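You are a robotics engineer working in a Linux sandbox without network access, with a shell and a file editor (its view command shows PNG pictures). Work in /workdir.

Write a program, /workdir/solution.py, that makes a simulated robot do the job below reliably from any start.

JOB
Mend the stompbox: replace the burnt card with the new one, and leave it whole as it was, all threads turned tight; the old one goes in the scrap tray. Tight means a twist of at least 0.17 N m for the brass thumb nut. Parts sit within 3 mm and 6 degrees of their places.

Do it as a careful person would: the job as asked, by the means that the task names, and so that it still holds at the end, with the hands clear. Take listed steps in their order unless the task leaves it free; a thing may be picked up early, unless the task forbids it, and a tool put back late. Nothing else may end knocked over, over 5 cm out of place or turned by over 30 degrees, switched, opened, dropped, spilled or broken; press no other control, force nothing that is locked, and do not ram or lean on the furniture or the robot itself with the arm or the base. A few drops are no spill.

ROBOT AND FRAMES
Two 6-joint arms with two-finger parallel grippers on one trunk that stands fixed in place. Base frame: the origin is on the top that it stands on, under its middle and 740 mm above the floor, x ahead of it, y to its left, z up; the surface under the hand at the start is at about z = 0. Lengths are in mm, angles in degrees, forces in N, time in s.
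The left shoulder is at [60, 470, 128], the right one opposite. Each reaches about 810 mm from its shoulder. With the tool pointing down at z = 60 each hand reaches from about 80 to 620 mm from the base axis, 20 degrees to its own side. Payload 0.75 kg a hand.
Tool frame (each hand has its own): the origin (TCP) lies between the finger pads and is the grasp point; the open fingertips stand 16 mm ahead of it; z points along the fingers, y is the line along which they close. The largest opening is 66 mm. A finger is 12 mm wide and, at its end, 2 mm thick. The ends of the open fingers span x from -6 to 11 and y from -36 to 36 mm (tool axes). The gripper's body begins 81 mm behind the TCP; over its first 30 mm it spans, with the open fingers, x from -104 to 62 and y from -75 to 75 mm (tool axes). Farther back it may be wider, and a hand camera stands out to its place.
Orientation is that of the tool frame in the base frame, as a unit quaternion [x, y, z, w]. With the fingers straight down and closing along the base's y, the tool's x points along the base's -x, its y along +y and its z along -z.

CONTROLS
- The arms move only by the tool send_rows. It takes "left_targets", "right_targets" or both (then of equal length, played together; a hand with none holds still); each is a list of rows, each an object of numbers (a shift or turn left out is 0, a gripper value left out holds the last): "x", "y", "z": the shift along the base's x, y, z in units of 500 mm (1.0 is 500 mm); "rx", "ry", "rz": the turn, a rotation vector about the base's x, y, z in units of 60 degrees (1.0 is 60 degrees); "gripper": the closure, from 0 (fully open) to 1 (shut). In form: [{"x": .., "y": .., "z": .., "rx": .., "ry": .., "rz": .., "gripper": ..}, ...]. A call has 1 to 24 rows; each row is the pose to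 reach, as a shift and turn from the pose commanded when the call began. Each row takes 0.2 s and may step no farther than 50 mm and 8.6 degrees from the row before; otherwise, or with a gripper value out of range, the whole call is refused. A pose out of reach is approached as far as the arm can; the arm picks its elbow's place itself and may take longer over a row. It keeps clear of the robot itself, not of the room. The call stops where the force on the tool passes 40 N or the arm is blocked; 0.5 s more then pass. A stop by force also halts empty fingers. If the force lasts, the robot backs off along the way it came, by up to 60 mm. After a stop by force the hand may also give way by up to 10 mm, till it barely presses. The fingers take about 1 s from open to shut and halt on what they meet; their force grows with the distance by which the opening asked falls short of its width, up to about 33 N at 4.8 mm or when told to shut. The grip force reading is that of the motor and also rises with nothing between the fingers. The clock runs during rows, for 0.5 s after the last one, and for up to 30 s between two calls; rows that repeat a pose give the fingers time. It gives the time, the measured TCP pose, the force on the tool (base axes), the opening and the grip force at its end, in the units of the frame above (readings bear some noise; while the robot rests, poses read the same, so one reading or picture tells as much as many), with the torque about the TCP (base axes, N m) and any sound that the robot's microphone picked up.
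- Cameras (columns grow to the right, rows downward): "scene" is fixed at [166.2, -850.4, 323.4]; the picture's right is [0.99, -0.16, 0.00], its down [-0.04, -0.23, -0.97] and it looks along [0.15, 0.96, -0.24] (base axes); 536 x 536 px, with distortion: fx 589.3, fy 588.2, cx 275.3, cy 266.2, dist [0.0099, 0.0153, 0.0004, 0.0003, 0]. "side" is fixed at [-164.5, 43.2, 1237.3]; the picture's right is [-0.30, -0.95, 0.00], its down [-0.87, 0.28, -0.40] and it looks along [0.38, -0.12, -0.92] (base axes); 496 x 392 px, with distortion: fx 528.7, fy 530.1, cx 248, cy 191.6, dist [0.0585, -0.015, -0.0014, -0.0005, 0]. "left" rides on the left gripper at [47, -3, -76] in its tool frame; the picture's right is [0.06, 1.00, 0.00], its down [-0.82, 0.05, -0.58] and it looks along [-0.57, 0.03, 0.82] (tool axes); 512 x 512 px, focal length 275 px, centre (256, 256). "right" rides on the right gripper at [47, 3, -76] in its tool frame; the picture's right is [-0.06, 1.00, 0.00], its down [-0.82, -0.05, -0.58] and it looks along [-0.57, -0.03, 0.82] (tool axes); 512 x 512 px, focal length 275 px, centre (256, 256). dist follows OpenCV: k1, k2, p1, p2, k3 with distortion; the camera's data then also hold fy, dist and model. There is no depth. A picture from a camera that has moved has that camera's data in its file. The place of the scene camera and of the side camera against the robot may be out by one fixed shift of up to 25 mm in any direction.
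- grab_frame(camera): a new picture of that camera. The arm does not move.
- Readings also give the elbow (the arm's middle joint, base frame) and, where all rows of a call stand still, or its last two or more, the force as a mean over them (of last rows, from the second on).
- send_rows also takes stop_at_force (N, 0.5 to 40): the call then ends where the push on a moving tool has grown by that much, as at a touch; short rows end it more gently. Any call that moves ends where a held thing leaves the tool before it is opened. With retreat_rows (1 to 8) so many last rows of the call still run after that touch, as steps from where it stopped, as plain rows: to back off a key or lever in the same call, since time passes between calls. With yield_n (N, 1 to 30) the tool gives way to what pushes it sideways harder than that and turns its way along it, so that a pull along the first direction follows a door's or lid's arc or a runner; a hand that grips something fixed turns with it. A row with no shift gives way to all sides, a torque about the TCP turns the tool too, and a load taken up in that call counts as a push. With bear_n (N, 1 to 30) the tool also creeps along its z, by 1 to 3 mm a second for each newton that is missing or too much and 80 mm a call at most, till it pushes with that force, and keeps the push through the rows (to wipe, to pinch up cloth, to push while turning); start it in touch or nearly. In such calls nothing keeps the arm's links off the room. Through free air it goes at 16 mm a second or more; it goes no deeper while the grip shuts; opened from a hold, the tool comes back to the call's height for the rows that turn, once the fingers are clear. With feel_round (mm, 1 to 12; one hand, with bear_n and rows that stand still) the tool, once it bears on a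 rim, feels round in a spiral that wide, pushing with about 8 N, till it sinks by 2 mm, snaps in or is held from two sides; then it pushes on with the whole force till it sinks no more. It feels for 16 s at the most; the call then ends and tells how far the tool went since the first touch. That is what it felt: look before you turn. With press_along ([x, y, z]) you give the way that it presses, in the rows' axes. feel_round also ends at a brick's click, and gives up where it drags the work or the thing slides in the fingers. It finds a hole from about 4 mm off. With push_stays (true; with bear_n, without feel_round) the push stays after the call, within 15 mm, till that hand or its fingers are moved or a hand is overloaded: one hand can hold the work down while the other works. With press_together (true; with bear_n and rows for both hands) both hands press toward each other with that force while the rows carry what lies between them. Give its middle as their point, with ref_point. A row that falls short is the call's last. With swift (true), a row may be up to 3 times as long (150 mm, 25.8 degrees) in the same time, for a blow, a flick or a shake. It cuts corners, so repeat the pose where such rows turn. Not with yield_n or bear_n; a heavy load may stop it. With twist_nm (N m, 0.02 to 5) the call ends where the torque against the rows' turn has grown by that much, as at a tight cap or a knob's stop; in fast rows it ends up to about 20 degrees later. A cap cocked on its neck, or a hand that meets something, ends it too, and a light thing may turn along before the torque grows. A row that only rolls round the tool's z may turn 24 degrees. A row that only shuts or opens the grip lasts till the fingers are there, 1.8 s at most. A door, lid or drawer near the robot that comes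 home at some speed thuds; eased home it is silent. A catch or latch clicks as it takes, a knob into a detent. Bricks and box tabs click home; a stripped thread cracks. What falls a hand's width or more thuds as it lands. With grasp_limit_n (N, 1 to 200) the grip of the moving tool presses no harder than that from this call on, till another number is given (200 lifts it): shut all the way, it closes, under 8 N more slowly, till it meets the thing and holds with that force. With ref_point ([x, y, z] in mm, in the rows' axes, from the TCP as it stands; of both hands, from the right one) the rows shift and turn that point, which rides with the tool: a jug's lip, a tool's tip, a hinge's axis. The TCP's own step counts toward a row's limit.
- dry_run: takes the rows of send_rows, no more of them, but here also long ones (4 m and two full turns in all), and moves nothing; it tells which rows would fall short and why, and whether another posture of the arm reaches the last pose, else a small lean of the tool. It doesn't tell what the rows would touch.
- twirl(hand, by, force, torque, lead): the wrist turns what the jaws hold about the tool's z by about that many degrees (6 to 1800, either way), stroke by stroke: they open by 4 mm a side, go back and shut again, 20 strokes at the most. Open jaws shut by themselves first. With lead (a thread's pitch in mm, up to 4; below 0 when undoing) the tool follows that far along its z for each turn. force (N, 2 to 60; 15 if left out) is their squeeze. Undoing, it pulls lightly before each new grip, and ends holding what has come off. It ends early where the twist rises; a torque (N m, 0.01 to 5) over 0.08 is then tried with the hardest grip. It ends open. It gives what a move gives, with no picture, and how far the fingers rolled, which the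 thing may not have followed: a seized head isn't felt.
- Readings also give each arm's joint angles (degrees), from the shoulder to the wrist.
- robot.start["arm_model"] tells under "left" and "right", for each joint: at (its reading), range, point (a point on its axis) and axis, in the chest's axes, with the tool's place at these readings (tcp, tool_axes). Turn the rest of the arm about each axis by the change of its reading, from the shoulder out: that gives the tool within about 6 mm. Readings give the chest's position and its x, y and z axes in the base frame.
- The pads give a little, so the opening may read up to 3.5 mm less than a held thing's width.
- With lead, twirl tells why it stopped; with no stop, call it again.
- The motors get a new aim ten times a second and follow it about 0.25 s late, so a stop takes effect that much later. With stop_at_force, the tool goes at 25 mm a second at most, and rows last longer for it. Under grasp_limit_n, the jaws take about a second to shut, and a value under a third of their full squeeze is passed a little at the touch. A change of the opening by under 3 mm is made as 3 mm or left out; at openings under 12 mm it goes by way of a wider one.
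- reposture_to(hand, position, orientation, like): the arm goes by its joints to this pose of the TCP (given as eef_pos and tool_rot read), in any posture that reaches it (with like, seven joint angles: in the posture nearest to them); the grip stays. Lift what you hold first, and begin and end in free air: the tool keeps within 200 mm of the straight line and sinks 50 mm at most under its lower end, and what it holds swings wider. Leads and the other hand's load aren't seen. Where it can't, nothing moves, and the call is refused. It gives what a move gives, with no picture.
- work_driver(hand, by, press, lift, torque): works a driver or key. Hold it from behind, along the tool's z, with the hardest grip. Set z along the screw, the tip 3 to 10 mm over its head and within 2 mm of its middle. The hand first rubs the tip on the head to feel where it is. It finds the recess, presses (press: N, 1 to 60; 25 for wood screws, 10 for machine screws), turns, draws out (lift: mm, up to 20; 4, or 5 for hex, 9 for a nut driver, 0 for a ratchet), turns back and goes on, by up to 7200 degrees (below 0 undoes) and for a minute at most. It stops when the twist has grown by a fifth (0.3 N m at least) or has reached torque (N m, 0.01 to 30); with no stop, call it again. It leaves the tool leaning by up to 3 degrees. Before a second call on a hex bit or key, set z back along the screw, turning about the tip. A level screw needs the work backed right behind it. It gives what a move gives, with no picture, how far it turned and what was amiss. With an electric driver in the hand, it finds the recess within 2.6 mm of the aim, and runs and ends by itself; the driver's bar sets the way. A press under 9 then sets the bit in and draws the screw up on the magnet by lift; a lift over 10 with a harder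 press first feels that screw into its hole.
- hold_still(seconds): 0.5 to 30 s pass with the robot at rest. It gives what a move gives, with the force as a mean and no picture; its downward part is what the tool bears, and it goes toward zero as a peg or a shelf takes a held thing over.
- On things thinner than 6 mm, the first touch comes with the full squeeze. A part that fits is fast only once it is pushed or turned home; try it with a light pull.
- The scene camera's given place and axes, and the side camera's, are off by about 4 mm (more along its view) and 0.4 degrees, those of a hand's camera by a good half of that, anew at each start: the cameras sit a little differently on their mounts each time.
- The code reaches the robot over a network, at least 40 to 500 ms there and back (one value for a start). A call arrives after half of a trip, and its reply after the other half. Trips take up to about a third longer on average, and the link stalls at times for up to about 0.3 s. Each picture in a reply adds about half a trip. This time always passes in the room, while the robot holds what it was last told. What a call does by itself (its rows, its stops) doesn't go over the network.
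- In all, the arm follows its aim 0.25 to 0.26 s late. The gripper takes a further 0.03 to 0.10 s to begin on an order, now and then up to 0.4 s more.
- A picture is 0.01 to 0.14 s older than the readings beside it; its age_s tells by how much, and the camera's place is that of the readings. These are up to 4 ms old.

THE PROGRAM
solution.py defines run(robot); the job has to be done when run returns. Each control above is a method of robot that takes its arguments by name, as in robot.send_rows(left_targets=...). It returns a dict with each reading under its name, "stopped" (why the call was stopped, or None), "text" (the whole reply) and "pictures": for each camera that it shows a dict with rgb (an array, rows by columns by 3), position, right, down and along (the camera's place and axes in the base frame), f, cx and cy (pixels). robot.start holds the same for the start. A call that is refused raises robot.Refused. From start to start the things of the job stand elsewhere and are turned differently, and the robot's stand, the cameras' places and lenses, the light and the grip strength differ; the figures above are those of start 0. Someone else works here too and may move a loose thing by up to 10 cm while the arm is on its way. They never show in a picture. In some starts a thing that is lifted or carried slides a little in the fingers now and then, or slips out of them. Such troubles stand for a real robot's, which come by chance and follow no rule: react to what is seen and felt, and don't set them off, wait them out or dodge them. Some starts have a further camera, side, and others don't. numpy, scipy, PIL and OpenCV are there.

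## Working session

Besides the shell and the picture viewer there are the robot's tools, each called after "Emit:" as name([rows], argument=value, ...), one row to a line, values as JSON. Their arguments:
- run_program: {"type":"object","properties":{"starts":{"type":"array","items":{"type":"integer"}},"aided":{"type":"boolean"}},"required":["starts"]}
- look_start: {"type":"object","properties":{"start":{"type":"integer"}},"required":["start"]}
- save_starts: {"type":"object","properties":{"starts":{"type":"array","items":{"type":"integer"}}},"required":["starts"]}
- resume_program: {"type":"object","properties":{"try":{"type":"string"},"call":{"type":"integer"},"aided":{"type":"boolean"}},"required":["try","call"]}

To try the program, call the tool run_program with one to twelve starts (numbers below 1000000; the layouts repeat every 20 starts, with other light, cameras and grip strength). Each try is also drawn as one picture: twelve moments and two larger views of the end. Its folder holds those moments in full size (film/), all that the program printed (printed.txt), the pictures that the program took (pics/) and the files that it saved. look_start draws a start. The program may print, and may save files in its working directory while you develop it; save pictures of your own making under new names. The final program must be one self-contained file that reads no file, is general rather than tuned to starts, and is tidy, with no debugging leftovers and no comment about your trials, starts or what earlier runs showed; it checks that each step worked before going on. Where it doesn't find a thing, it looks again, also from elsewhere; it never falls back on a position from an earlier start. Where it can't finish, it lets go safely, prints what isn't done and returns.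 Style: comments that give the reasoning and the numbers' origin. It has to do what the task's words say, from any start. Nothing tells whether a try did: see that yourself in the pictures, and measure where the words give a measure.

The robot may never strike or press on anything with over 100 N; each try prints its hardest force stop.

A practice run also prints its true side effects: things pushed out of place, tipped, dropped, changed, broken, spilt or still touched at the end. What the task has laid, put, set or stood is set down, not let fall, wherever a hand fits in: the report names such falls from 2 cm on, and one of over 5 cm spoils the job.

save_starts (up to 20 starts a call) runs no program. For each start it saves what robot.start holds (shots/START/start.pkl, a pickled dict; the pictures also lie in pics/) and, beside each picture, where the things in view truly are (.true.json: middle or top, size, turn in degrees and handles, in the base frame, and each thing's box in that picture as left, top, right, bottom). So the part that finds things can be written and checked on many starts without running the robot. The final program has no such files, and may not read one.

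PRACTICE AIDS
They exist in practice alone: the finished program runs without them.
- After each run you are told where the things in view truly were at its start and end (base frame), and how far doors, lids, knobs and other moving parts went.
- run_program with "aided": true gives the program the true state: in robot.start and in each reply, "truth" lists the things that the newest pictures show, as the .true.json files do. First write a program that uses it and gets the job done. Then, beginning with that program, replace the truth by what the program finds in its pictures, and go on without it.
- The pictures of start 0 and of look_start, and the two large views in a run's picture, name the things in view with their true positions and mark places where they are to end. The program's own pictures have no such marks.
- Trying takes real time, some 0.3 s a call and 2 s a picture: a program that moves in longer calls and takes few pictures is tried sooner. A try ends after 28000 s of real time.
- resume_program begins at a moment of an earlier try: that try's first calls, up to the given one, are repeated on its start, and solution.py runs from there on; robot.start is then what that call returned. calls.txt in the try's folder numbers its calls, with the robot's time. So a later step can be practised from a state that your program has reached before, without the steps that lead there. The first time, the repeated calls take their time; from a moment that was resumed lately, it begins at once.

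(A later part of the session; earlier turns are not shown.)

```bash
cd /workdir && cat src/c_arm.py src/d_hand.py
```

```text
# ---------------------------------------------------------------- moving an arm

# How stiff each joint is (N m/rad), from how far it gives under a known push.
STIFFNESS = np.array([43, 265, 227, 10, 117, 10])
# The mm and degrees that a row counts in.
UNITS = dict(x=500, y=500, z=500, rx=60, ry=60, rz=60)


class Arm:
    """One arm, in the poses that its motors read.

    Each joint rests anywhere within a dead band round its command. A move therefore leads each joint by half
    its band and ends with the command in the band's middle, where the joint stops creeping. The middle is
    learnt from where the joints come to rest.
    """

    def __init__(self, robot, side):
        self.robot, self.side = robot, side
        model = robot.start['arm_model'][side]
        self.used = [j for j in range(7) if norm(model['axis'][j]) > 0.5]
        self.axes = np.array([np.array(model['axis'][j]) / norm(model['axis'][j]) for j in self.used])
        self.points = np.array(model['point'])[self.used] + robot.start['chest position']
        self.zero, self.range = np.array(model['at'])[self.used], np.array(model['range'])[self.used]
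        self.home, self.heard = self.pose_in(robot.start), ''
        self.note(robot.start)
        self.sense = np.sign(self.axes[5] @ self.home[:3, 2])
        self.shoulder, self.wrist = self.points[1], apply(inv(self.home), self.points[4])
        self.span = norm(self.points[2] - self.points[1]) + norm(self.points[4] - self.points[2])
        self.learnt, self.doubt = np.zeros(6), np.full(6, 0.15 ** 2)
        self.settle()

    def settle(self):
        """Rows count from the last command, which neither the start nor a stop tells. Set it to stay in place."""
        self.aim = self.forward(self.joints + self.band(self.joints)[0])[0]
        with suppress(self.robot.Refused):
            self.note(self.robot.reposture_to(
                hand=self.side, position=self.aim[:3, 3].tolist(), like=self.reply[self.side + '_joint angles'],
                orientation=Rotation.from_matrix(self.aim[:3, :3]).as_quat().tolist()))
            rep(self, 'settled')  #D

    def pose_in(self, reply):
        turn = Rotation.from_quat(reply[self.side + '_tool_rot']).as_rotvec(degrees=True)
        return pose(reply[self.side + '_eef_pos'], turn=turn)

    def note(self, reply):
        self.reply, self.read, self.width = reply, self.pose_in(reply), reply[self.side + '_grip_width']
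        self.joints = self.solve(self.read, np.array(reply[self.side + '_joint angles'])[self.used])
        self.heard += str(reply.get('heard', ''))

    def forward(self, joints):
        """The tool's pose at these joint angles, and its change for a degree of each joint."""
        T, axes, points = np.eye(4), [], []
        turns = Rotation.from_rotvec(self.axes * (joints - self.zero)[:, None], degrees=True).as_matrix()
        for axis, point, turn in zip(self.axes, self.points, turns):
            axes.append(T[:3, :3] @ axis)
            points.append(apply(T, point))
            link = np.eye(4)
            link[:3, :3], link[:3, 3] = turn, point - turn @ point
            T = T @ link
        T = T @ self.home
        return T, np.c_[np.radians(np.cross(axes, T[:3, 3] - points)), axes].T

    def solve(self, T, joints):
        joints = joints.copy()
        for _ in range(40):
            now, J = self.forward(joints)
            step = np.linalg.solve(J.T @ J + 1e-3 * np.eye(6), J.T @ between(now, T))
            joints += step / max(1, np.abs(step).max() / 15)
            if np.abs(step).max() < 0.003:
                break
        return joints

    def spare(self, T):
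        """How much farther the arm could stretch its wrist at this pose."""
        return self.span - norm(apply(T, self.wrist) - self.shoulder)

    def can(self, T):
        """Whether the arm gets to this pose with room at its stops, and without straightening its wrist."""
        if self.spare(T) < 8:
            return False
        path, (low, high) = self.path(T, 40)[1:], self.range.T
        return path[:, 4].min() > 30 and np.all((low + 5 < path) & (path < high - 5))

    def roll_at(self, T):
        """About where the last joint stands at this pose, with the tool pointing down."""
        def against_arm(T):
            out = T[:2, 3] - self.shoulder[:2]
            return np.degrees(np.arctan2(out[1], out[0]) - np.arctan2(T[1, 1], T[0, 1]))
        return wrap(self.zero[5] + self.sense * (against_arm(T) - against_arm(self.home)))

    def band(self, joints):
        """Middle and half width of each joint's dead band; the shoulder's grow with the lever of the arm's weight."""
        lever = abs(np.degrees(self.forward(joints)[1][2, 1]))
        return (self.learnt + [0, -0.0028 * (lever - 50), -0.5, 0, 0, 0],
                np.array([0.17, 0.0016 * lever, 0.42, 0.13, 0.15, 0.22]))

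    def give(self, joints, force):
        """How far each joint gives under an upward force on the tool."""
        return np.degrees(np.degrees(self.forward(joints)[1][2]) / 1000 * force / STIFFNESS)

    def bend(self, force):
        """How far the tool gives under an upward force: 0.5 mm a newton with the arm bent, 1.7 stretched."""
        return (self.forward(self.joints)[1] @ self.give(self.joints, force))[2]

    def send(self, aims, grips=(), **options):
        """Play these commanded poses, one a row, with openings by row number. Tells whether all of them ran."""
        for first in range(0, len(aims), 24):
            rows = [{axis: float(change / unit) for (axis, unit), change in zip(UNITS.items(), between(self.aim, T))}
                    for T in aims[first:first + 24]]
            for k, opening in dict(grips).items():
                if first <= k < first + 24:
                    rows[k - first]['gripper'] = float(np.clip(1 - opening / 66.0, 0, 1))
            reply = self.robot.send_rows(**{self.side + '_targets': rows}, **options)
            self.note(reply)
            self.aim = aims[first:first + 24][-1]
            if reply['stopped'] or any('out of reach' in key for key in reply):
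                say('SHORT', reply['stopped'], {k: v for k, v in reply.items() if 'reach' in k})  #D
                self.settle()
                return False
        return True

    def spaced(self, aims):
        """These poses, with more between wherever a row would pass the 50 mm or 8.6 degrees allowed."""
        out = [self.aim]
        for T in aims:
            last, change = out[-1], between(out[-1], T)
            count = int(max(norm(change[:3]) / 48, norm(change[3:]) / 8)) + 1
            out += [moved_by(last, change * k / count) for k in range(1, count + 1)]
        return out[1:]

    def path(self, goal, step):
        """Joint angles from here straight to the goal, step mm apart at most; the wrist rolls as its stops allow."""
        start, end = self.joints, self.solve(goal, self.joints)
        roll = np.r_[np.zeros(5), wrap(end[5]) - start[5]]
        change = between(self.read, self.forward(np.r_[end[:5], start[5]])[0])
        count = int(np.ceil(max(norm(change[:3]) / step, (norm(change[3:]) + abs(roll[5])) / 7.0, 1)))
        path = [start]
        for k in range(1, count + 1):
            unrolled = self.solve(moved_by(self.read, change * k / count), np.r_[path[-1][:5], start[5]])
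            path.append(unrolled + roll * k / count)

    def move(self, goal, step=30.0, opening=None, learn=True):
        path = self.path(goal, step)
        lead, aims = np.zeros(6), []
        for before, joints in zip(path, path[1:]):
            middle, half = self.band(joints)
            lead = np.clip(lead + (joints - before) / 0.12, -1, 1)
            aims.append(self.forward(joints + middle + lead * half)[0])
        aims += [aims[-1]] * 2 + [self.forward(joints + middle)[0]]
        done = self.send(self.spaced(aims), {} if opening is None else {0: opening})
        JL.append((ROBOT[0].k - 1, self.side, path[0], joints, self.joints, lead, self.learnt.copy(), half, between(goal, self.read), learn))  #D
        self.doubt += 0.02 ** 2 + (0.002 * norm(joints - path[0])) ** 2
        if done and learn:
            gain = (np.abs(lead) == 1) * self.doubt / (self.doubt + 0.2 ** 2)
            self.learnt += gain * np.clip(joints - self.joints, -0.5, 0.5)
            self.doubt *= 1 - gain
        return done

    def bear(self, goals, force):
        """Go through these poses with the joints wound up for a downward push of so many newtons.

        Just aiming lower would also push sideways, as the joints differ in stiffness.
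        """
        aims, joints = [], self.joints
        for goal in goals:
            joints = self.solve(goal, joints)
            aims.append(self.forward(joints + self.band(joints)[0] - self.give(joints, force))[0])
        change = between(self.aim, aims[0])
        return self.send(self.spaced([moved_by(self.aim, change * k / 3) for k in (1, 2)] + aims + aims[-1:]))

    def set_opening(self, opening):
        self.send([self.aim], {0: opening})

    def roll(self, by, opening=None, **options):
        """Turn about the tool's own axis, 22 degrees a row, after setting the opening."""
        count = int(np.ceil(abs(by) / 22)) or 1
        aims = [self.aim @ pose(yaw=by * k / count) for k in (*range(count + 1), count)]
        return self.send(aims, {} if opening is None else {0: opening}, **options)

    def wind(self, to, opening, height):
        """Open the fingers and roll the last joint to this angle, keeping the tool at that height.

        Rolling shakes the other joints loose, and a stretched arm then sinks by up to 6 mm.
        """
        self.roll(to - self.sense * self.joints[5], opening)
        say('   wind', '%.1f' % (self.read[2, 3] - height))  #D
        if abs(height - self.read[2, 3]) > 1.5:
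            self.send([raised(self.aim, 0.8 * np.clip(height - self.read[2, 3], -2, 8))] * 2)

    def lean_on(self, force):
        """Wind the joints up for so many newtons more of downward push."""
        self.send([self.forward(self.solve(self.aim, self.joints) - self.give(self.joints, force))[0]] * 2)

    def twist(self):
        """The torque with which the wrist turns clockwise, its own friction included."""
        return -np.dot(self.reply[self.side + '_torque'], self.read[:3, 2])


# ---------------------------------------------------------------- a hand that sees

class Hand(Arm):
    """An arm with its camera. Poses here are the read ones, righted by the lean that level things show."""

    def __init__(self, robot, side):
        super().__init__(robot, side)
        self.outward = np.sign(self.shoulder[1])
        view = View(robot.start['pictures'][side])
        self.given = self.mount = inv(self.home) @ view.read
        self.mount_worth = 1.0
        self.calibrate(view)
        self.lean, self.view = np.zeros(3), view
        self.part, self.grip, self.grip_width = None, np.eye(4), 0.0

    def calibrate(self, view):
        """Find where the camera truly sits against the fingers, if this picture shows them better than any before.

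        The dark openings in the fingers have edges too, so the fit with the plainest step in brightness wins.
        """
        shape, view.front = fingers(self.width), []
        for shift in product((-3, 0, 3), (-3, 0, 3), (-5, 0, 5)):
            start = inv(pose(shift) @ self.given)
            fit = view.fit(shape, start, (3, 3, 3, 0.3, 0.3, 0.3), (10, 6, 4, 2), self.given[:3, 3])
            if fit.count > 50:
                points, normal, _ = view.outline(shape, fit.T, (), 2)
                at = view.pixels(apply(fit.T, points))[None]
                step = (view.sample(at + 1.5 * normal) - view.sample(at - 1.5 * normal)).mean(axis=2)
                worth = fit.share + np.clip((step - 15) / 40, 0, 1).mean()
                if worth > self.mount_worth:
                    self.mount, self.mount_worth = inv(fit.T), worth
        view.front = [(shape, inv(self.mount))]
        say(self.side, 'mount', self.mount[:3, 3] - self.given[:3, 3], '%.2f' % self.mount_worth)  #D

    def swing(self, T):
        """The turn of the arm's plane; the lean comes from the joints, so it turns with that."""
        out = T[:2, 3] - self.shoulder[:2]
        return pose(yaw=np.degrees(np.arctan2(out[1], out[0])))[:3, :3]

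    def tool(self, read=None):
        read = self.read if read is None else read
        return turned(read, self.swing(read) @ self.lean)

    def reading(self, T):
        return turned(T, -self.swing(T) @ self.lean)

    def reachable(self, T, margin=8.0):
        """The pose, tipped outward about the held part (or the TCP) as far as the arm's length and wrist demand."""
        about, axis = (T @ self.grip)[:3, 3], -self.swing(T)[:, 1]
        for _ in range(80):
            read = self.reading(T)
            if self.spare(read) >= margin and self.solve(read, self.joints)[4] < self.range[4, 1] - 4:
                break
            T = pose(about, turn=0.5 * axis) @ pose(-about) @ T
        return T

    # ------------------------------------------------------------ moving

    def go(self, T, within=None, step=30.0, opening=None):
        """Move there, again if need be till the readings are within so many mm."""
        T = self.reachable(T)
        for attempt in range(4):
            done = self.move(self.reading(T), step, None if attempt else opening, learn=not attempt)
            self.check_grip()
            miss = between(self.tool(), T)
            if not done or within is None or max(norm(miss[:2]), abs(miss[2]) / 2, norm(miss[3:]) / 1.5) < within:
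                break
        # Friction leaves the tool up to 7 mm off after one move and 3 mm after several, and more on a stretched arm.
        if not done or -miss[2] > (8 if within is None else 3.5) + self.bend(2.0):
            self.relax()
            raise Setback(f'the {self.side} hand met something on its way')

    def relax(self):
        self.move(self.read, learn=False)

    def travel(self, T, opening=None, top=64):
        """Go there by way of a height that clears everything; as a rule the nuts, at 64 mm, stand highest."""
        def lifted(T):
            lowest = T[2, 3] - 16 if self.part is None else apply(T @ self.grip, self.part.bounds)[:, 2].min()
            return raised(T, max(0, top + 18 - lowest))

        if between(self.tool(), lifted(self.tool()))[2] > 5:
            self.go(lifted(self.tool()), step=15)
        self.go(lifted(T), opening=opening)
        if between(self.tool(), T)[2] < -8:
            self.go(T, step=20)

    # ------------------------------------------------------------ looking

    def look(self, behind=None):
        """A new picture. A held part is fitted anew, as it may have slid; behind is the thing that it hides."""
        picture = self.robot.grab_frame(camera=self.side)['pictures'][self.side]
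        self.view = view = View(picture)
        self.read = view.read @ inv(self.given)
        self.joints = self.solve(self.read, self.joints)
        view.front = [(fingers(self.width), inv(self.mount))]
        keep(self, picture)  #D
        if self.part is not None:
            others = [] if behind is None else [(behind.shape, self.in_view(behind))]
            # All that shows of a nut is an arc of its top, which doesn't tell how deep it sits.
            T, depth = inv(self.mount) @ self.grip, 1.0 if self.part.period else 0.05
            fit = self.part.fit(view, T, (4, 3, 2), (1.5, 1.5, 1.5 * depth, 2, 2, 2), others)
            if fit.share < 0.75:
                slack = (5, 5, 5 * depth, 6, 10, 6)
                tries = [self.part.fit(view, T @ pose((x, 0, z * depth)), (12, 8, 5, 3, 2), slack, others)
                         for x in (-4, 0, 4) for z in (-4, 0)]
                fit = max([fit, *tries], key=lambda other: other.share + 0.1 * (other is fit))
            drawn(self.part, fit, T, self.mount)  #D
            if fit.share > 0.45:
                self.grip = self.mount @ fit.T
            view.front.append((self.part.shape, inv(self.mount) @ self.grip))
        return view

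    def in_view(self, thing):
        return inv(self.tool() @ self.mount) @ thing.pose

    def sight(self, thing, radius=30, view=None):
        """Look for the thing, standing level within radius of where it was, and tell whether it is there."""
        view = view or self.look(thing)
        fit = thing.find(view, self.in_view(thing), radius)
        T = fit and self.tool() @ self.mount @ fit.T
        if fit is None or norm(righting(T)) > 10 or abs(T[2, 3] - thing.pose[2, 3]) > 25:
            say('  #%d NOT FOUND' % (len(LOG) - 1), thing.name, radius, fit and (T[:3, 3], righting(T)))  #D
            return False
        self.adopt(thing, fit)
        return True

    def track(self, thing):
        """Look at the thing again, trusting the last sighting the more the less the hand has moved since.

        From close by, or past a held part, too few edges show to tell its distance and tilt afresh.
        """
        hand, tool, lean, spread = thing.sighting
        if hand is not self:
            return self.sight(thing)
        self.lean = lean.copy()
        view, way = self.look(thing), between(tool, self.tool())
        drift = np.array([1, 1, 0.3, 0.15, 0.15, 0.4]) * (1 + (norm(way[:3]) + 2 * norm(way[3:])) / 60)
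        fit = thing.fit(view, self.in_view(thing), (8, 5, 3, 2), np.hypot(spread, drift))
        if fit.share < 0.45 or fit.count < 30:
            say('  #%d LOST TRACK' % (len(LOG) - 1), thing.name, '%.2f' % fit.share, fit.count); LOG[-1]['fits'].append((thing.name, fit.T, fit.share, getattr(fit, 'dbg', None), None))  #D
            return self.sight(thing, view=view)
        self.adopt(thing, fit)
        return True

    def adopt(self, thing, fit):
        """Take the fit as the thing's pose. The thing stands level, so any tilt that it shows is the hand's lean."""
        drawn(thing, fit, self.in_view(thing), inv(fit.T), self)  #D
        if thing.period:
            trust = 1 / (1 + np.sum(fit.spread[3:5] ** 2))
            self.lean += trust * self.swing(self.read).T @ righting(self.tool() @ self.mount @ fit.T)
        thing.pose = levelled(self.tool() @ self.mount @ fit.T, thing.pivot)
        thing.sighting = self, self.tool(), self.lean.copy(), fit.spread

    def offset(self, thing, goal):
        """How far the held part (or the tool) is from the goal, a pose in the thing's frame."""
        return between(goal, inv(thing.pose) @ self.tool() @ self.grip)

    def align(self, thing, goal, within):
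        """Move and look in turn till the held part (or the tool) is within so many mm of the goal."""
        for _ in range(5):
            self.go(thing.pose @ goal @ inv(self.grip), within=0.7 * within, step=10)
            if not self.track(thing):
                raise Setback(f'the {thing.name} was lost from sight')
            miss = between(self.tool() @ self.grip, self.reachable(thing.pose @ goal @ inv(self.grip)) @ self.grip)
            say('   align', miss)  #D
            if max(norm(miss[:2]), abs(miss[2]) / 2, norm(miss[3:5]) / 2.5, abs(miss[5]) / 1.5) < within:
                return
        if norm(miss[:2]) > 3 * within:
            raise Setback(f"the hand can't be lined up with the {thing.name}")

    # ------------------------------------------------------------ holding and feeling

    def spans(self, width):
        """Whether the shut fingers are on a thing that wide: the pads give, so the opening reads a little less."""
        return width - 4.5 < self.width < width + 2

    def hold(self, part, width):
        self.set_opening(0)
        say('hold', part.name, self.width)  #D
        if not self.spans(width):
            raise Setback(f"the {part.name} isn't between the fingers")
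        self.part, self.grip, self.grip_width = part, inv(self.tool()) @ part.pose, self.width

    def check_grip(self):
        if self.part is not None and self.width < self.grip_width - 5:
            part, part.astray = self.part, True
            self.release(min(self.grip_width + 16, 66))
            raise Setback(f'the {part.name} slipped out of the fingers')

    def release(self, opening):
        if self.part is not None:
            self.part.pose = self.tool() @ self.grip
        self.part, self.grip = None, np.eye(4)
        self.set_opening(opening)

    def lower(self, depth):
        """Sink by up to depth, and tell whether something was met: then the arm falls behind by what 3 N bend it."""
        goal, behind = self.read.copy(), 1.5 + self.bend(3.0)
        step = np.clip(behind / 2, 1.5, 2.5)
        for _ in range(int(np.ceil((depth + behind) / step))):
            goal = raised(goal, -step)
            done = self.move(goal, learn=False)
            self.check_grip()
            say('   lower', between(goal, self.read)[:3], 'behind %.1f' % behind)  #D
            if not done or self.read[2, 3] - goal[2, 3] > behind:
                return True
        return False

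    def seek(self, thing, seat, rim, play):
        """Start the held part in its seat, whose rim is so many mm high. Tells how far it has sunk past the rim.

        The arm is too soft sideways to slide a part about, so it tries one spot after another. The pictures are good
        to 0.8 mm as a rule and 3 mm at worst. Each miss makes the spots within play mm of it unlikely, and the
        likeliest one left comes next.
        """
        def over(spot, height):
            return thing.pose @ seat @ pose((*spot, height)) @ inv(self.grip)

        # The first touch gives the rim's height as the readings have it. A nut sinks only 4 mm, too little to go by
        # alone, so it is aimed 5 mm off: across the arm's plane, as a push makes the tool creep along that plane.
        aside = thing.pose[:3, :3].T @ self.swing(self.read)[:, 1] * (0 if self.part.period else 5)
        self.go(over(aside[:2], rim + 6), within=1.0, step=8)
        touched = self.lower(rim + 10)
        *off, felt = self.offset(thing, seat)[:3]
        say('   rim felt at %.1f of' % felt, rim, self.offset(thing, seat))  #D
        # A snap says that the part is home, whatever height the pictures gave.
        sunk = felt < rim / 2 if self.part.period else felt < rim - 2 and norm(off) < 3
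        if touched and sunk or 'snap' in self.heard:
            return rim - felt
        if not touched or abs(felt - rim) > 6:
            raise Setback(f"the {self.part.name} didn't meet its seat at the height that the pictures gave")
        if not self.part.period:
            # The picture fixed the nut's direction from the camera; the touch fixes how far off it is.
            ray = apply(self.grip, self.part.high * [0, 0, 1]) - self.mount[:3, 3]
            self.grip, felt = pose(ray / ray[2] * (felt - rim)) @ self.grip, rim

        spots = np.mgrid[-4:4.1:0.2, -4:4.1:0.2]
        chance, drift = (1 + norm(spots, axis=0) ** 2 / 3) ** -2, np.zeros(2)
        for _ in range(36):
            self.go(raised(self.tool(), felt + 2.5 - self.offset(thing, seat)[2]))
            spot = spots.reshape(2, -1)[:, cv2.GaussianBlur(chance, (0, 0), play / 0.2).argmax()]
            self.go(over(spot - drift, felt + 2.5), within=1.0, step=10)
            self.move(self.reading(self.reachable(over(spot - drift, felt - 3 - self.bend(1.5)))), step=2, learn=False)
            self.check_grip()
            at = self.offset(thing, seat)
            say('   peck', spot, at)  #D
            if at[2] < felt - 2.2 or 'snap' in self.heard:
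                self.lower(rim + 2)
                return felt - self.offset(thing, seat)[2]
            chance *= 1 - 0.9 * (np.abs(spots - at[:2, None, None]).max(axis=0) < play)
            drift, felt = drift + 0.4 * (at[:2] - spot), max(felt, at[2] - 1.5)
        raise Setback(f"the {self.part.name} won't go into its place")
```

```bash
cd /workdir && cat src/e_mend.py src/z_dev.py
```

```text
# ---------------------------------------------------------------- the job

class Job(Bench):
    def take_from_box(self, hand, part):
        part.pose = self.box.pose @ self.seats[part]
        hand.hold(part, part.grips[0][2])
        self.fitted.remove(part)
        self.rebuild()

    def leave_on_box(self, hand, opening):
        self.fitted.append(hand.part)
        self.rebuild()
        hand.relax()
        hand.release(opening)

    def check_pinch(self, hand, nut):
        if not hand.spans(25):
            self.fitted.remove(nut)
            self.rebuild()
            nut.pose, nut.astray = self.box.pose @ self.seats[nut], True
            raise Setback("the thumb nut isn't between the fingers")

    def pinch(self, hand, nut):
        """Shut the fingers on a nut that ought to be on its stud."""
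        hand.set_opening(0)
        self.check_pinch(hand, nut)

    def strokes(self, hand, nut, angle, heights):
        """Count the strokes on a nut, one for each height, and wind the open hand back to this angle before each.

        A hand that is off the nut's axis drags the box round, and more so with each stroke. The tool is then
        pulled aside by more than the 3 mm that friction explains, and has to be lined up again.
        """
        centred, start = inv(self.box.pose) @ hand.tool(), hand.read
        for stroke, height in enumerate(heights):
            if norm(between(start, hand.read)[:2]) > 3.5:
                say('RECENTRE', between(start, hand.read)[:2])  #D
                hand.set_opening(66)
                hand.align(self.box, centred, 1.1)
            hand.wind(angle, 36, height)
            start = hand.read
            yield stroke
            self.check_pinch(hand, nut)

    # ------------------------------------------------------------ taking apart

    def take_off_nut(self, nut):
        if nut not in self.fitted:
            return
        seat = self.seats[nut]
        hand, tool = self.plan_grip(self.on_nut(24.5 + 3 * nut.loose), [self.box.pose @ seat])
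        self.reach_for(hand, self.box, seat @ tool, 36)
        hand.align(self.box, seat @ tool, 1.1)
        # The thread is 6 turns long, and a stroke makes 300 of the wrist's 350 degrees.
        for _ in self.strokes(hand, nut, 150, hand.read[2, 3] + 0.4 * np.arange(0 if nut.loose else 8)):
            self.pinch(hand, nut)
            hand.roll(-300)
            rep(hand, '   stroke')  #D
        # A nut that has fallen back on its stud is just lifted off, but only once, in case the thread has caught.
        nut.loose = not nut.loose
        nut.reshape(NUT_TOP)
        self.take_from_box(hand, nut)
        hand.grip = inv(hand.tool()) @ raised(nut.pose, 6)
        start = hand.tool()
        hand.go(raised(start, 12), step=4)
        if hand.tool()[2, 3] < start[2, 3] + 4:
            nut.loose = False
            self.leave_on_box(hand, 36)
            raise Setback('the thumb nut is still on its thread')
        self.park(hand)

    def take_off_cover(self):
        if self.cover not in self.fitted:
            return
        seat = self.box.pose @ SEAT
        place = self.free_place(self.nearest(seat), self.cover, seat)
        hand, tool = self.plan_grip(self.across(self.cover), [seat, place])
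        self.reach_for(hand, self.box, SEAT @ tool, 66)
        self.take_from_box(hand, self.cover)
        # The holes leave the studs after 12 mm; the walls then pass the card with 5 mm to spare.
        hand.go(raised(hand.tool(), 15), step=5)
        hand.go(self.box.pose @ raised(SEAT, 60) @ inv(hand.grip), step=10)
        self.set_down(hand, place)

    def pull_card(self, hand):
        """A straight pull would lift the box; rocking the card about its connector frees it at about 20 degrees."""
        start, hinge, hand.heard = hand.tool(), self.box.pose @ pose((0, 33, 12)), ''
        for angle in (*range(4, 33, 4), 20, 8):
            hand.bear([hand.reading(hinge @ pose(turn=(-angle, 0, 0)) @ inv(hinge) @ start)], -5)
            rep(hand, '   pry %d' % angle)  #D
            if 'pop' in hand.heard:
                hand.go(raised(start, 15), step=5)
                return
            if not hand.spans(17.7):
                break
        self.leave_on_box(hand, 34)
        hand.go(raised(start, 15), step=5)
        raise Setback("the burnt card didn't come out of its socket")

    def is_scrapped(self, hand):
        """Measure the tray, and tell whether the burnt card is in it."""
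        hand.travel(pose((*self.tray.pose[:2, 3], 170)) @ DOWN, 66)
        if not (hand.sight(self.tray, 45) or self.look_round(hand, self.tray)):
            raise Setback('the scrap tray is nowhere in sight')
        if self.burnt in self.fitted:
            return False
        hand.sight(self.burnt, 45, hand.view)
        return self.in_tray(self.burnt)

    def scrap_card(self):
        card = self.burnt
        source = self.box.pose @ SEAT if card in self.fitted else card.pose
        hand, tool = self.plan_grip(self.across(card), [source, pose(self.tray.pose[:3, 3], yaw_of(source))])
        # The held card would hide the tray, so that is measured first.
        if self.is_scrapped(hand):
            return
        if card in self.fitted:
            self.reach_for(hand, self.box, SEAT @ tool, 34)
            self.take_from_box(hand, card)
            self.pull_card(hand)
        else:
            self.pick(hand, card, tool)
        places = [self.tray.pose @ pose((0, 0, 4), yaw) for yaw in (0, 180)]
        place = min(places, key=lambda T: abs(wrap(yaw_of(T) - yaw_of(source))) + abs(hand.roll_at(T @ tool)))
        self.set_down(hand, place)
        if not self.is_scrapped(hand):
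            raise Setback("the burnt card isn't inside the tray")

    # ------------------------------------------------------------ putting together

    def insert(self, part, tools, hover, rim, play):
        """Fetch the part and start it in its seat. Gives the hand, and how far the part has sunk past the rim.

        A held part hides most of the box, so the empty hand measures the box first, from the very same pose.
        """
        seat = self.seats[part]
        hand, tool = self.plan_grip(tools, [self.box.pose @ seat] + [part.pose] * bool(part.period))
        self.approach(hand, self.box, seat @ tool, 66)
        hand.align(self.box, raised(seat @ tool, hover), 3.0)
        if part in self.nuts:
            # The cover has play on the studs, so the stud itself is measured too.
            box, sideways = hand.in_view(self.box), (1, 1, 0.01, 0.01, 0.01, 0.01)
            stud = hand.view.fit(STUD, box @ seat, sideways, (4, 3, 2), (0, 0, 0), [(COVER, box @ SEAT)])
            say('   stud', stud.share, stud.count, (inv(box @ seat) @ stud.T)[:2, 3])  #D
            seat = inv(box) @ stud.T if stud.share > 0.6 else seat
            turns = [pose(part.pose[:3, 3], yaw_of(self.box.pose) + yaw) for yaw in (0, 60, -60)]
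            part.pose = min(turns, key=lambda T: max(abs(hand.roll_at(T @ tool)), 150))
        self.pick(hand, part, tool)
        hand.look()
        self.carry(hand, self.box.pose @ raised(seat, hover))
        try:
            hand.align(self.box, raised(seat, hover), 2.0)
        except Setback:
            if hand.part:
                self.look_round(hand, self.box)
            raise
        hand.heard = ''
        return hand, hand.seek(self.box, seat, rim, play)

    def fit_card(self):
        hand, _ = self.insert(self.card, self.across(self.card), hover=50, rim=7, play=0.6)
        say('sunk %.1f' % _)  #D
        # A plug goes home under 6 to 30 N; the push grows only until it is heard to.
        for force in range(8, 33, 4):
            if 'snap' not in hand.heard:
                hand.check_grip()
                hand.bear([hand.read], force)
                rep(hand, '   bear %d' % force); say('   offset', hand.offset(self.box, SEAT))  #D
        if 'snap' not in hand.heard:
            raise Setback("the new card didn't snap into its socket")
        self.leave_on_box(hand, 34)

    def fit_cover(self):
        self.take_off_cover()
        hand, sunk = self.insert(self.cover, self.across(self.cover), hover=58, rim=12, play=1.0)
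        say('sunk %.1f' % sunk)  #D
        if sunk < 9.5:
            raise Setback("the cover didn't go all the way down")
        self.leave_on_box(hand, 66)

    def fit_nut(self, nut):
        self.take_off_nut(nut)
        hand, _ = self.insert(nut, self.on_nut(20), hover=30, rim=10, play=0.6)
        # The nut may have slid in the fingers, but the strokes have to turn about its axis.
        on_axis = hand.grip @ pose((0, 0, 20), yaw_of(inv(hand.grip) @ DOWN)) @ DOWN
        say('sunk %.1f' % _, 'off axis', between(np.eye(4), on_axis))  #D
        # The nut has 6 mm to go down. At this height the fingertips stay 7 mm over the cover.
        height = (hand.tool() @ on_axis)[2, 3] - 2.5
        nut.loose = False
        self.leave_on_box(hand, 36)
        if norm(between(np.eye(4), on_axis)[[0, 1, 3, 4]]) > 2:
            hand.go(hand.tool() @ on_axis, within=1.0)
        # Seven quick strokes stop 60 degrees short of the thread's end, as a stop at speed would come 20 degrees late.
        for stroke in self.strokes(hand, nut, -150, [height] * 11):
            if stroke < 7:
                self.spin_on(hand, nut, stroke)
            elif self.tighten(hand, nut):
                hand.set_opening(36)
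                return
        raise Setback("the thumb nut doesn't come tight")

    def spin_on(self, hand, nut, stroke):
        """A quick stroke. The first two press a little, so that the thread takes."""
        self.pinch(hand, nut)
        if stroke < 2:
            hand.lean_on(3)
        free = hand.roll(300, twist_nm=0.15)
        rep(hand, '   stroke', ('brass thumb nut', 'stompbox'))  #D
        if stroke < 2 and free:
            hand.lean_on(-3)
        if not free and stroke < 5:
            raise Setback('the thumb nut binds before it is down')

    def tighten(self, hand, nut):
        """A slow stroke, in steps of 3 degrees; each adds 0.04 N m once the nut is down. Tells whether it is tight.

        Stopping when three readings average 0.27 N m over the wrist's friction leaves about 0.31: well over the 0.17
        asked, even without the thread's drag of 0.06. Ten that average 0.2 will do if the pads or the box slip first.
        """
        friction, twists = [], []
        for _ in range(9):
            hand.roll(3)
            friction.append(hand.twist())
        self.pinch(hand, nut)
        while hand.sense * hand.joints[5] < 155 and hand.spans(25):
            hand.roll(3)
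            twists.append(hand.twist() - np.mean(friction[1:]))
            if sum(twists[-3:]) > 3 * 0.27 or sum(twists[-10:]) > 10 * 0.2:
                say('tight', np.array(friction), len(twists), np.array(twists[-10:])); rep(hand, 'tight', ('brass thumb nut', 'stompbox'))  #D
                return True
        return False

    # ------------------------------------------------------------ the whole

    def free(self, hand):
        if hand.part is not None:
            hand.go(raised(hand.tool(), 15), step=5)
            self.park(hand)
        elif hand.tool()[2, 3] < 100:
            # Fingers that have shut on nothing may stand beside what they lost, and would push it by opening.
            if hand.width < 1.5:
                hand.go(raised(hand.tool(), 25), step=5)
            hand.set_opening(min(hand.width + 14, 66))

    def attempt(self, step):
        """After a setback, free the hands, stand any stray part on the bench, and begin the step again.

        A part that lies upside down takes three rounds to right, and may slip again, so there are ten.
        """
        for setbacks in range(10):
            try:
                if setbacks:
                    for hand in self.hands:
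                        self.free(hand)
                    for part in self.seats:
                        if part.astray:
                            self.rescue(part)
                step()
                return True
            except (Setback, self.robot.Refused) as why:
                print(f'Setback: {why}.')
                say('SETBACK', why)  #D
        return False

    def withdraw(self):
        """Leave the hands empty and clear. A part that finds no free place is lowered on to whatever is under it."""
        for hand in self.hands:
            with suppress(Setback, self.robot.Refused):
                self.free(hand)
            with suppress(Setback, self.robot.Refused):
                if hand.part is not None:
                    hand.lower(hand.tool()[2, 3])
                    hand.relax()
                    hand.release(min(hand.width + 16, 66))
            with suppress(Setback, self.robot.Refused):
                self.rest(hand)

    def run(self):
        first, second = self.nuts
        steps = [('find the box, the new card and the tray', self.find_things),
                 ('take off the first nut', lambda: self.take_off_nut(first)),
                 ('take off the second nut', lambda: self.take_off_nut(second)),
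                 ('take off the cover', self.take_off_cover),
                 ('put the burnt card in the tray', self.scrap_card),
                 ('plug in the new card', self.fit_card),
                 ('put the cover back', self.fit_cover),
                 ('tighten the first nut', lambda: self.fit_nut(first)),
                 ('tighten the second nut', lambda: self.fit_nut(second)),
                 ('see that the burnt card is still in the tray', self.scrap_card)]
        try:
            while steps and self.attempt(steps[0][1]):
                mark(steps[0][0])  #D
                steps.pop(0)
        finally:
            self.withdraw()
            print('Not done: ' + '; '.join(name for name, _ in steps) + '.' if steps else 'The stompbox is mended.')
        experiment(self)  #D


def run(robot):
    Job(robot).run()


import pickle, os, time, traceback
np.set_printoptions(suppress=True,linewidth=220,precision=2)
LOG=[]; JL=[]; OUT=open('log.txt','w'); ROBOT=[None]
def say(*a): print(ROBOT[0].k-1,*a,file=OUT,flush=True)
def mark(t): say('=====',t,'t=%.0f'%ROBOT[0].t())
def keep(hand,picture):
    LOG.append(dict(tag='%d'%(ROBOT[0].k-1),hand=hand.side,pic=picture,w=hand.width,mount=hand.mount,tool=hand.tool(),fits=[],truth=ROBOT[0].calls[ROBOT[0].k-1][2].get('truth')))
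def drawn(thing,fit,prior,frame,hand=None):
    LOG[-1]['fits'].append((thing.name,fit.T,fit.share,getattr(fit,'dbg',None),prior))
    if hand is None: say('  #%d held'%(len(LOG)-1),thing.name,'%.2f'%fit.share,fit.count,'moved',between(frame@prior,frame@fit.T),'at',(frame@fit.T)[:3,3],'sd',fit.spread)
    else:
        W=hand.tool()@hand.mount@fit.T; d=between(np.eye(4),inv(prior)@fit.T)
        say('  #%d %s saw'%(len(LOG)-1,hand.side[0]),thing.name,'%.2f'%fit.share,fit.count,'at',W[:3,3],'%.1f'%yaw_of(W),'moved',d[[0,1,2,5]],'lean',hand.lean[:2],'spare %.0f'%hand.spare(hand.read))
def rep(H,tag,names=()):
    r=H.reply; s=H.side
    say(tag,r['stopped'] or '',H.read[:3,3],'f',r[s+'_ft_force'],'tq %.2f'%(np.array(r[s+'_torque'])@H.read[:3,2]),'w',H.width,r[s+'_finger_force'],'q6 %.1f'%H.joints[5],'lag %.2f'%(H.solve(H.aim,H.joints)-H.joints)[5],{k:v for k,v in r.items() if not k.startswith(('left_','right_','chest','left joints','right joints','stops so')) and k not in('t','text','stopped','truth','pictures')} or '',' '.join('%s %d,%d,%d/%d/%d'%(t['name'][:9],*t['centre'],t['yaw'],t['tilt']) for t in r.get('truth',[]) if t['name'] in names and 'centre' in t))
class Rec:
    def __init__(self,robot,replay=None,upto=0):
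        self.robot=robot; self.Refused=robot.Refused
        self.calls=[('start',{},robot.start)]
        if replay: self.calls=pickle.load(open('/workdir/runs/%s/calls.pkl'%replay,'rb'))[:upto+1]
        self.start=self.calls[0][2]; self.k=1
    def t(self): return max(c[2].get('t',0) for c in self.calls[:self.k])
    def __getattr__(self,name):
        def call(**kw):
            if self.k<len(self.calls):
                n,a,r=self.calls[self.k]; self.k+=1
                assert n==name,(self.k-1,n,name)
                return r
            r=getattr(self.robot,name)(**kw)
            self.calls.append((name,kw,r)); self.k+=1
            if 'heard' in r: say('HEARD',r['heard'])
            return r
        return call
_run=run
def run(robot):
    ROBOT[0]=Rec(robot,*REPLAY); t0=time.process_time()
    try: _run(ROBOT[0])
    except Exception: say(traceback.format_exc()); print(traceback.format_exc()[-600:])
    finally:
        mark('end cpu %.0f'%(time.process_time()-t0))
        pickle.dump(JL,open('jl.pkl','wb')); pickle.dump(LOG,open('log.pkl','wb')); pickle.dump(ROBOT[0].calls,open('calls.pkl','wb'))

# artificial drops: DROP(part, nth hold) -> bool
STATE=dict(n=0,t=None,rng=None,done=0)
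_hold,_send=Hand.hold,Arm.send
def hold(self,part,width):
    _hold(self,part,width); STATE['n']+=1
    if STATE['rng'] is None: STATE['rng']=np.random.default_rng(int(abs(ROBOT[0].start['left_eef_pos'][0]*977+ROBOT[0].start['pictures']['left']['rgb'].mean()*1000))+SEED)
    STATE['t']=DROP(part,STATE); STATE['z']=self.read[2,3]; STATE['t0']=None
def send(self,aims,grips=(),**o):
    if STATE['t'] is not None and getattr(self,'part',None) is not None and not grips:
        if STATE['t0'] is None and aims[-1][2,3]>self.aim[2,3]+10: STATE['t0']=ROBOT[0].t()
        if STATE['t0'] is not None and self.read[2,3]>STATE['z']-100:
            k=max(3,int((STATE['t0']+STATE['t']-ROBOT[0].t()-0.3)/0.2))
            if k<len(aims)+2:
                k=min(k,len(aims)-1); STATE['t']=None; STATE['done']+=1
                _send(self,aims[:k+2],{k:min(self.width+10,66)}); say('DROPPED',self.part.name,'from',(self.tool()@self.grip)[:3,3])
                _send(self,[self.aim],{0:0}); self.settle(); return False
    return _send(self,aims,grips,**o)
Hand.hold,Arm.send=hold,send
def strayed(part,view,T): LOG[-1].setdefault('stray',[]).append((part.name,inv(view.pose)@T))
def TRUTH(hand,part,tag):
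    if part.name=='cover' and 'FL' in globals():
        r=hand.robot.grab_frame(camera=hand.side); say('TRUTH',tag,[(t.get('centre'),t.get('tilt')) for t in r.get('truth',[]) if t['name']=='stompbox cover'],'mine %.1f'%norm(righting(hand.tool()@hand.grip if hand.part else part.pose)))
```

```bash
cd /workdir && awk '$1>=407 && $1<=495' runs/066_start182/log.txt | cut -c1-200 | head -110
```

```text
407 TRUTH after release [([344.0, -28.0, 75.0], 90)] mine 90.9
407 any grip cost 136 52 tilt 1 against 90 squeeze 0
412   #51 follow 0.48 [ 7.37 -1.29  1.13]
412    exact (array([ 5.94, -1.71, -0.68,  0.24, -1.54,  1.61]), (np.float64(0.8922413793103449), 207))
421 hold cover 51.6
423   #52 held cover 0.83 264 moved [ 1.56  0.08 -1.41 -0.18  0.32  0.13] at [33.8   0.58 61.51] sd [0.13 0.14 0.07 0.22 0.08 0.13]
423 park tilt 90.229350916753 50 left 40.2293509451724
423 free place cover [330. -10.] 92 worth 772 in box [ -1.67 140.3 ]
423 carry [(0, 158), (np.int64(3), 158), (np.int64(3), 170), (np.int64(16), 170), (np.int64(16), 158), (np.int64(24), 158), (np.int64(24), 146)] 27
432   #53 held cover 0.77 244 moved [-0.17 -0.34  0.08  0.52 -0.15  0.46] at [33.63  0.23 61.59] sd [0.15 0.15 0.09 0.33 0.09 0.14]
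434    lower [ 0.8 -0.5  0.4] behind 8.9
435    lower [0.2 0.  0.1] behind 8.9
436    lower [-0.2  0.1  2.3] behind 8.9
437    lower [ 1.   0.6 -1.2] behind 8.9
438    lower [0.6 0.1 0.4] behind 8.9
439    lower [ 1.8 -0.3  1.6] behind 8.9
440    lower [ 0.7 -0.4  3.2] behind 8.9
441    lower [1.7 0.3 5.3] behind 8.9
442    lower [ 2.2 -0.3  6.9] behind 8.9
443    lower [2.9 0.3 7. ] behind 8.9
444    lower [3.3 0.3 8. ] behind 8.9
445    lower [ 3.  -0.7  3.9] behind 8.9
446    lower [ 2.7 -0.8  2.2] behind 8.9
447    lower [ 3.6 -0.4  3.6] behind 8.9
448    lower [ 2.8 -0.4  4.7] behind 8.9
449    lower [ 2.9 -0.5  4. ] behind 8.9
450    lower [ 3.1 -1.4  4.4] behind 8.9
451    lower [ 2.5 -0.6  4.6] behind 8.9
452    lower [ 2.6 -1.   3.8] behind 8.9
453    lower [ 3.2 -0.6  3.7] behind 8.9
454    lower [ 2.2 -1.5  3.9] behind 8.9
455    lower [ 3.4 -0.9  3.7] behind 8.9
456    lower [ 1.9 -1.8  2.7] behind 8.9
457    lower [ 3.1 -0.3  2.7] behind 8.9
458    lower [ 2.9 -1.2  4.1] behind 8.9
459    lower [ 3.1 -0.9  3.7] behind 8.9
459 SETBACK the cover met nothing to stand on
460 park tilt 90.07607067711365 50 left 40.0760706776277
460 free place cover [330. -10.] 92 worth 684 in box [ -1.67 140.3 ]
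460 carry [(0, 133)] 6
463   #54 held cover 0.40 46 moved [ 1.49 -1.15  5.46  0.73 -4.76 -1.28] at [35.12 -0.92 67.04] sd [0.48 2.29 4.09 1.28 3.14 2.01]
466    lower [-0.5 -0.1 -4. ] behind 8.9
467    lower [ 0.5 -0.4 -0.2] behind 8.9
468    lower [-0.1 -1.3 -2.3] behind 8.9
469    lower [ 0.5 -0.6  0.5] behind 8.9
470    lower [ 0.1 -1.  -1.3] behind 8.9
471    lower [ 0.1 -0.6 -0.6] behind 8.9
472    lower [ 1.4 -0.6 -1.2] behind 8.9
473    lower [ 0.4 -0.5  1.3] behind 8.9
474    lower [ 0.  -1.8 -0.1] behind 8.9
475    lower [ 1.8 -1.9 -1. ] behind 8.9
476    lower [ 1.4 -1.5 -1.4] behind 8.9
477    lower [ 1.6 -0.7  0. ] behind 8.9
478    lower [ 1.  -1.  -1.7] behind 8.9
479    lower [ 0.6 -1.  -2.2] behind 8.9
480    lower [0.9 0.1 1.1] behind 8.9
481    lower [ 0.7 -1.1 -3.2] behind 8.9
482    lower [ 2.  -0.6  0. ] behind 8.9
483    lower [ 1.1 -1.2 -2.4] behind 8.9
484    lower [ 1.5 -0.4  1.4] behind 8.9
485    lower [ 1.8 -1.3 -2.5] behind 8.9
486    lower [ 2.1 -0.8  0.8] behind 8.9
487    lower [ 1.4 -1.2 -1.1] behind 8.9
488    lower [ 1.3 -1.7 -2.6] behind 8.9
489    lower [ 0.8 -2.1 -0.6] behind 8.9
490    lower [ 1.3 -1.4  1. ] behind 8.9
491    lower [ 1.7 -0.8  2.1] behind 8.9
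491 SETBACK the cover met nothing to stand on
492 park tilt 90.07607067722608 50 left 40.076070677627705
492 free place cover [ 190. -280.] 122 worth 580 in box [271.25   6.09]
492 carry [(0, 133), (np.int64(5), 133), (np.int64(5), 145), (np.int64(7), 145), (np.int64(7), 157), (np.int64(10), 157), (np.int64(10), 193), (np.int64(16), 193), (np.int64(16), 169), (np.int64(19), 
```

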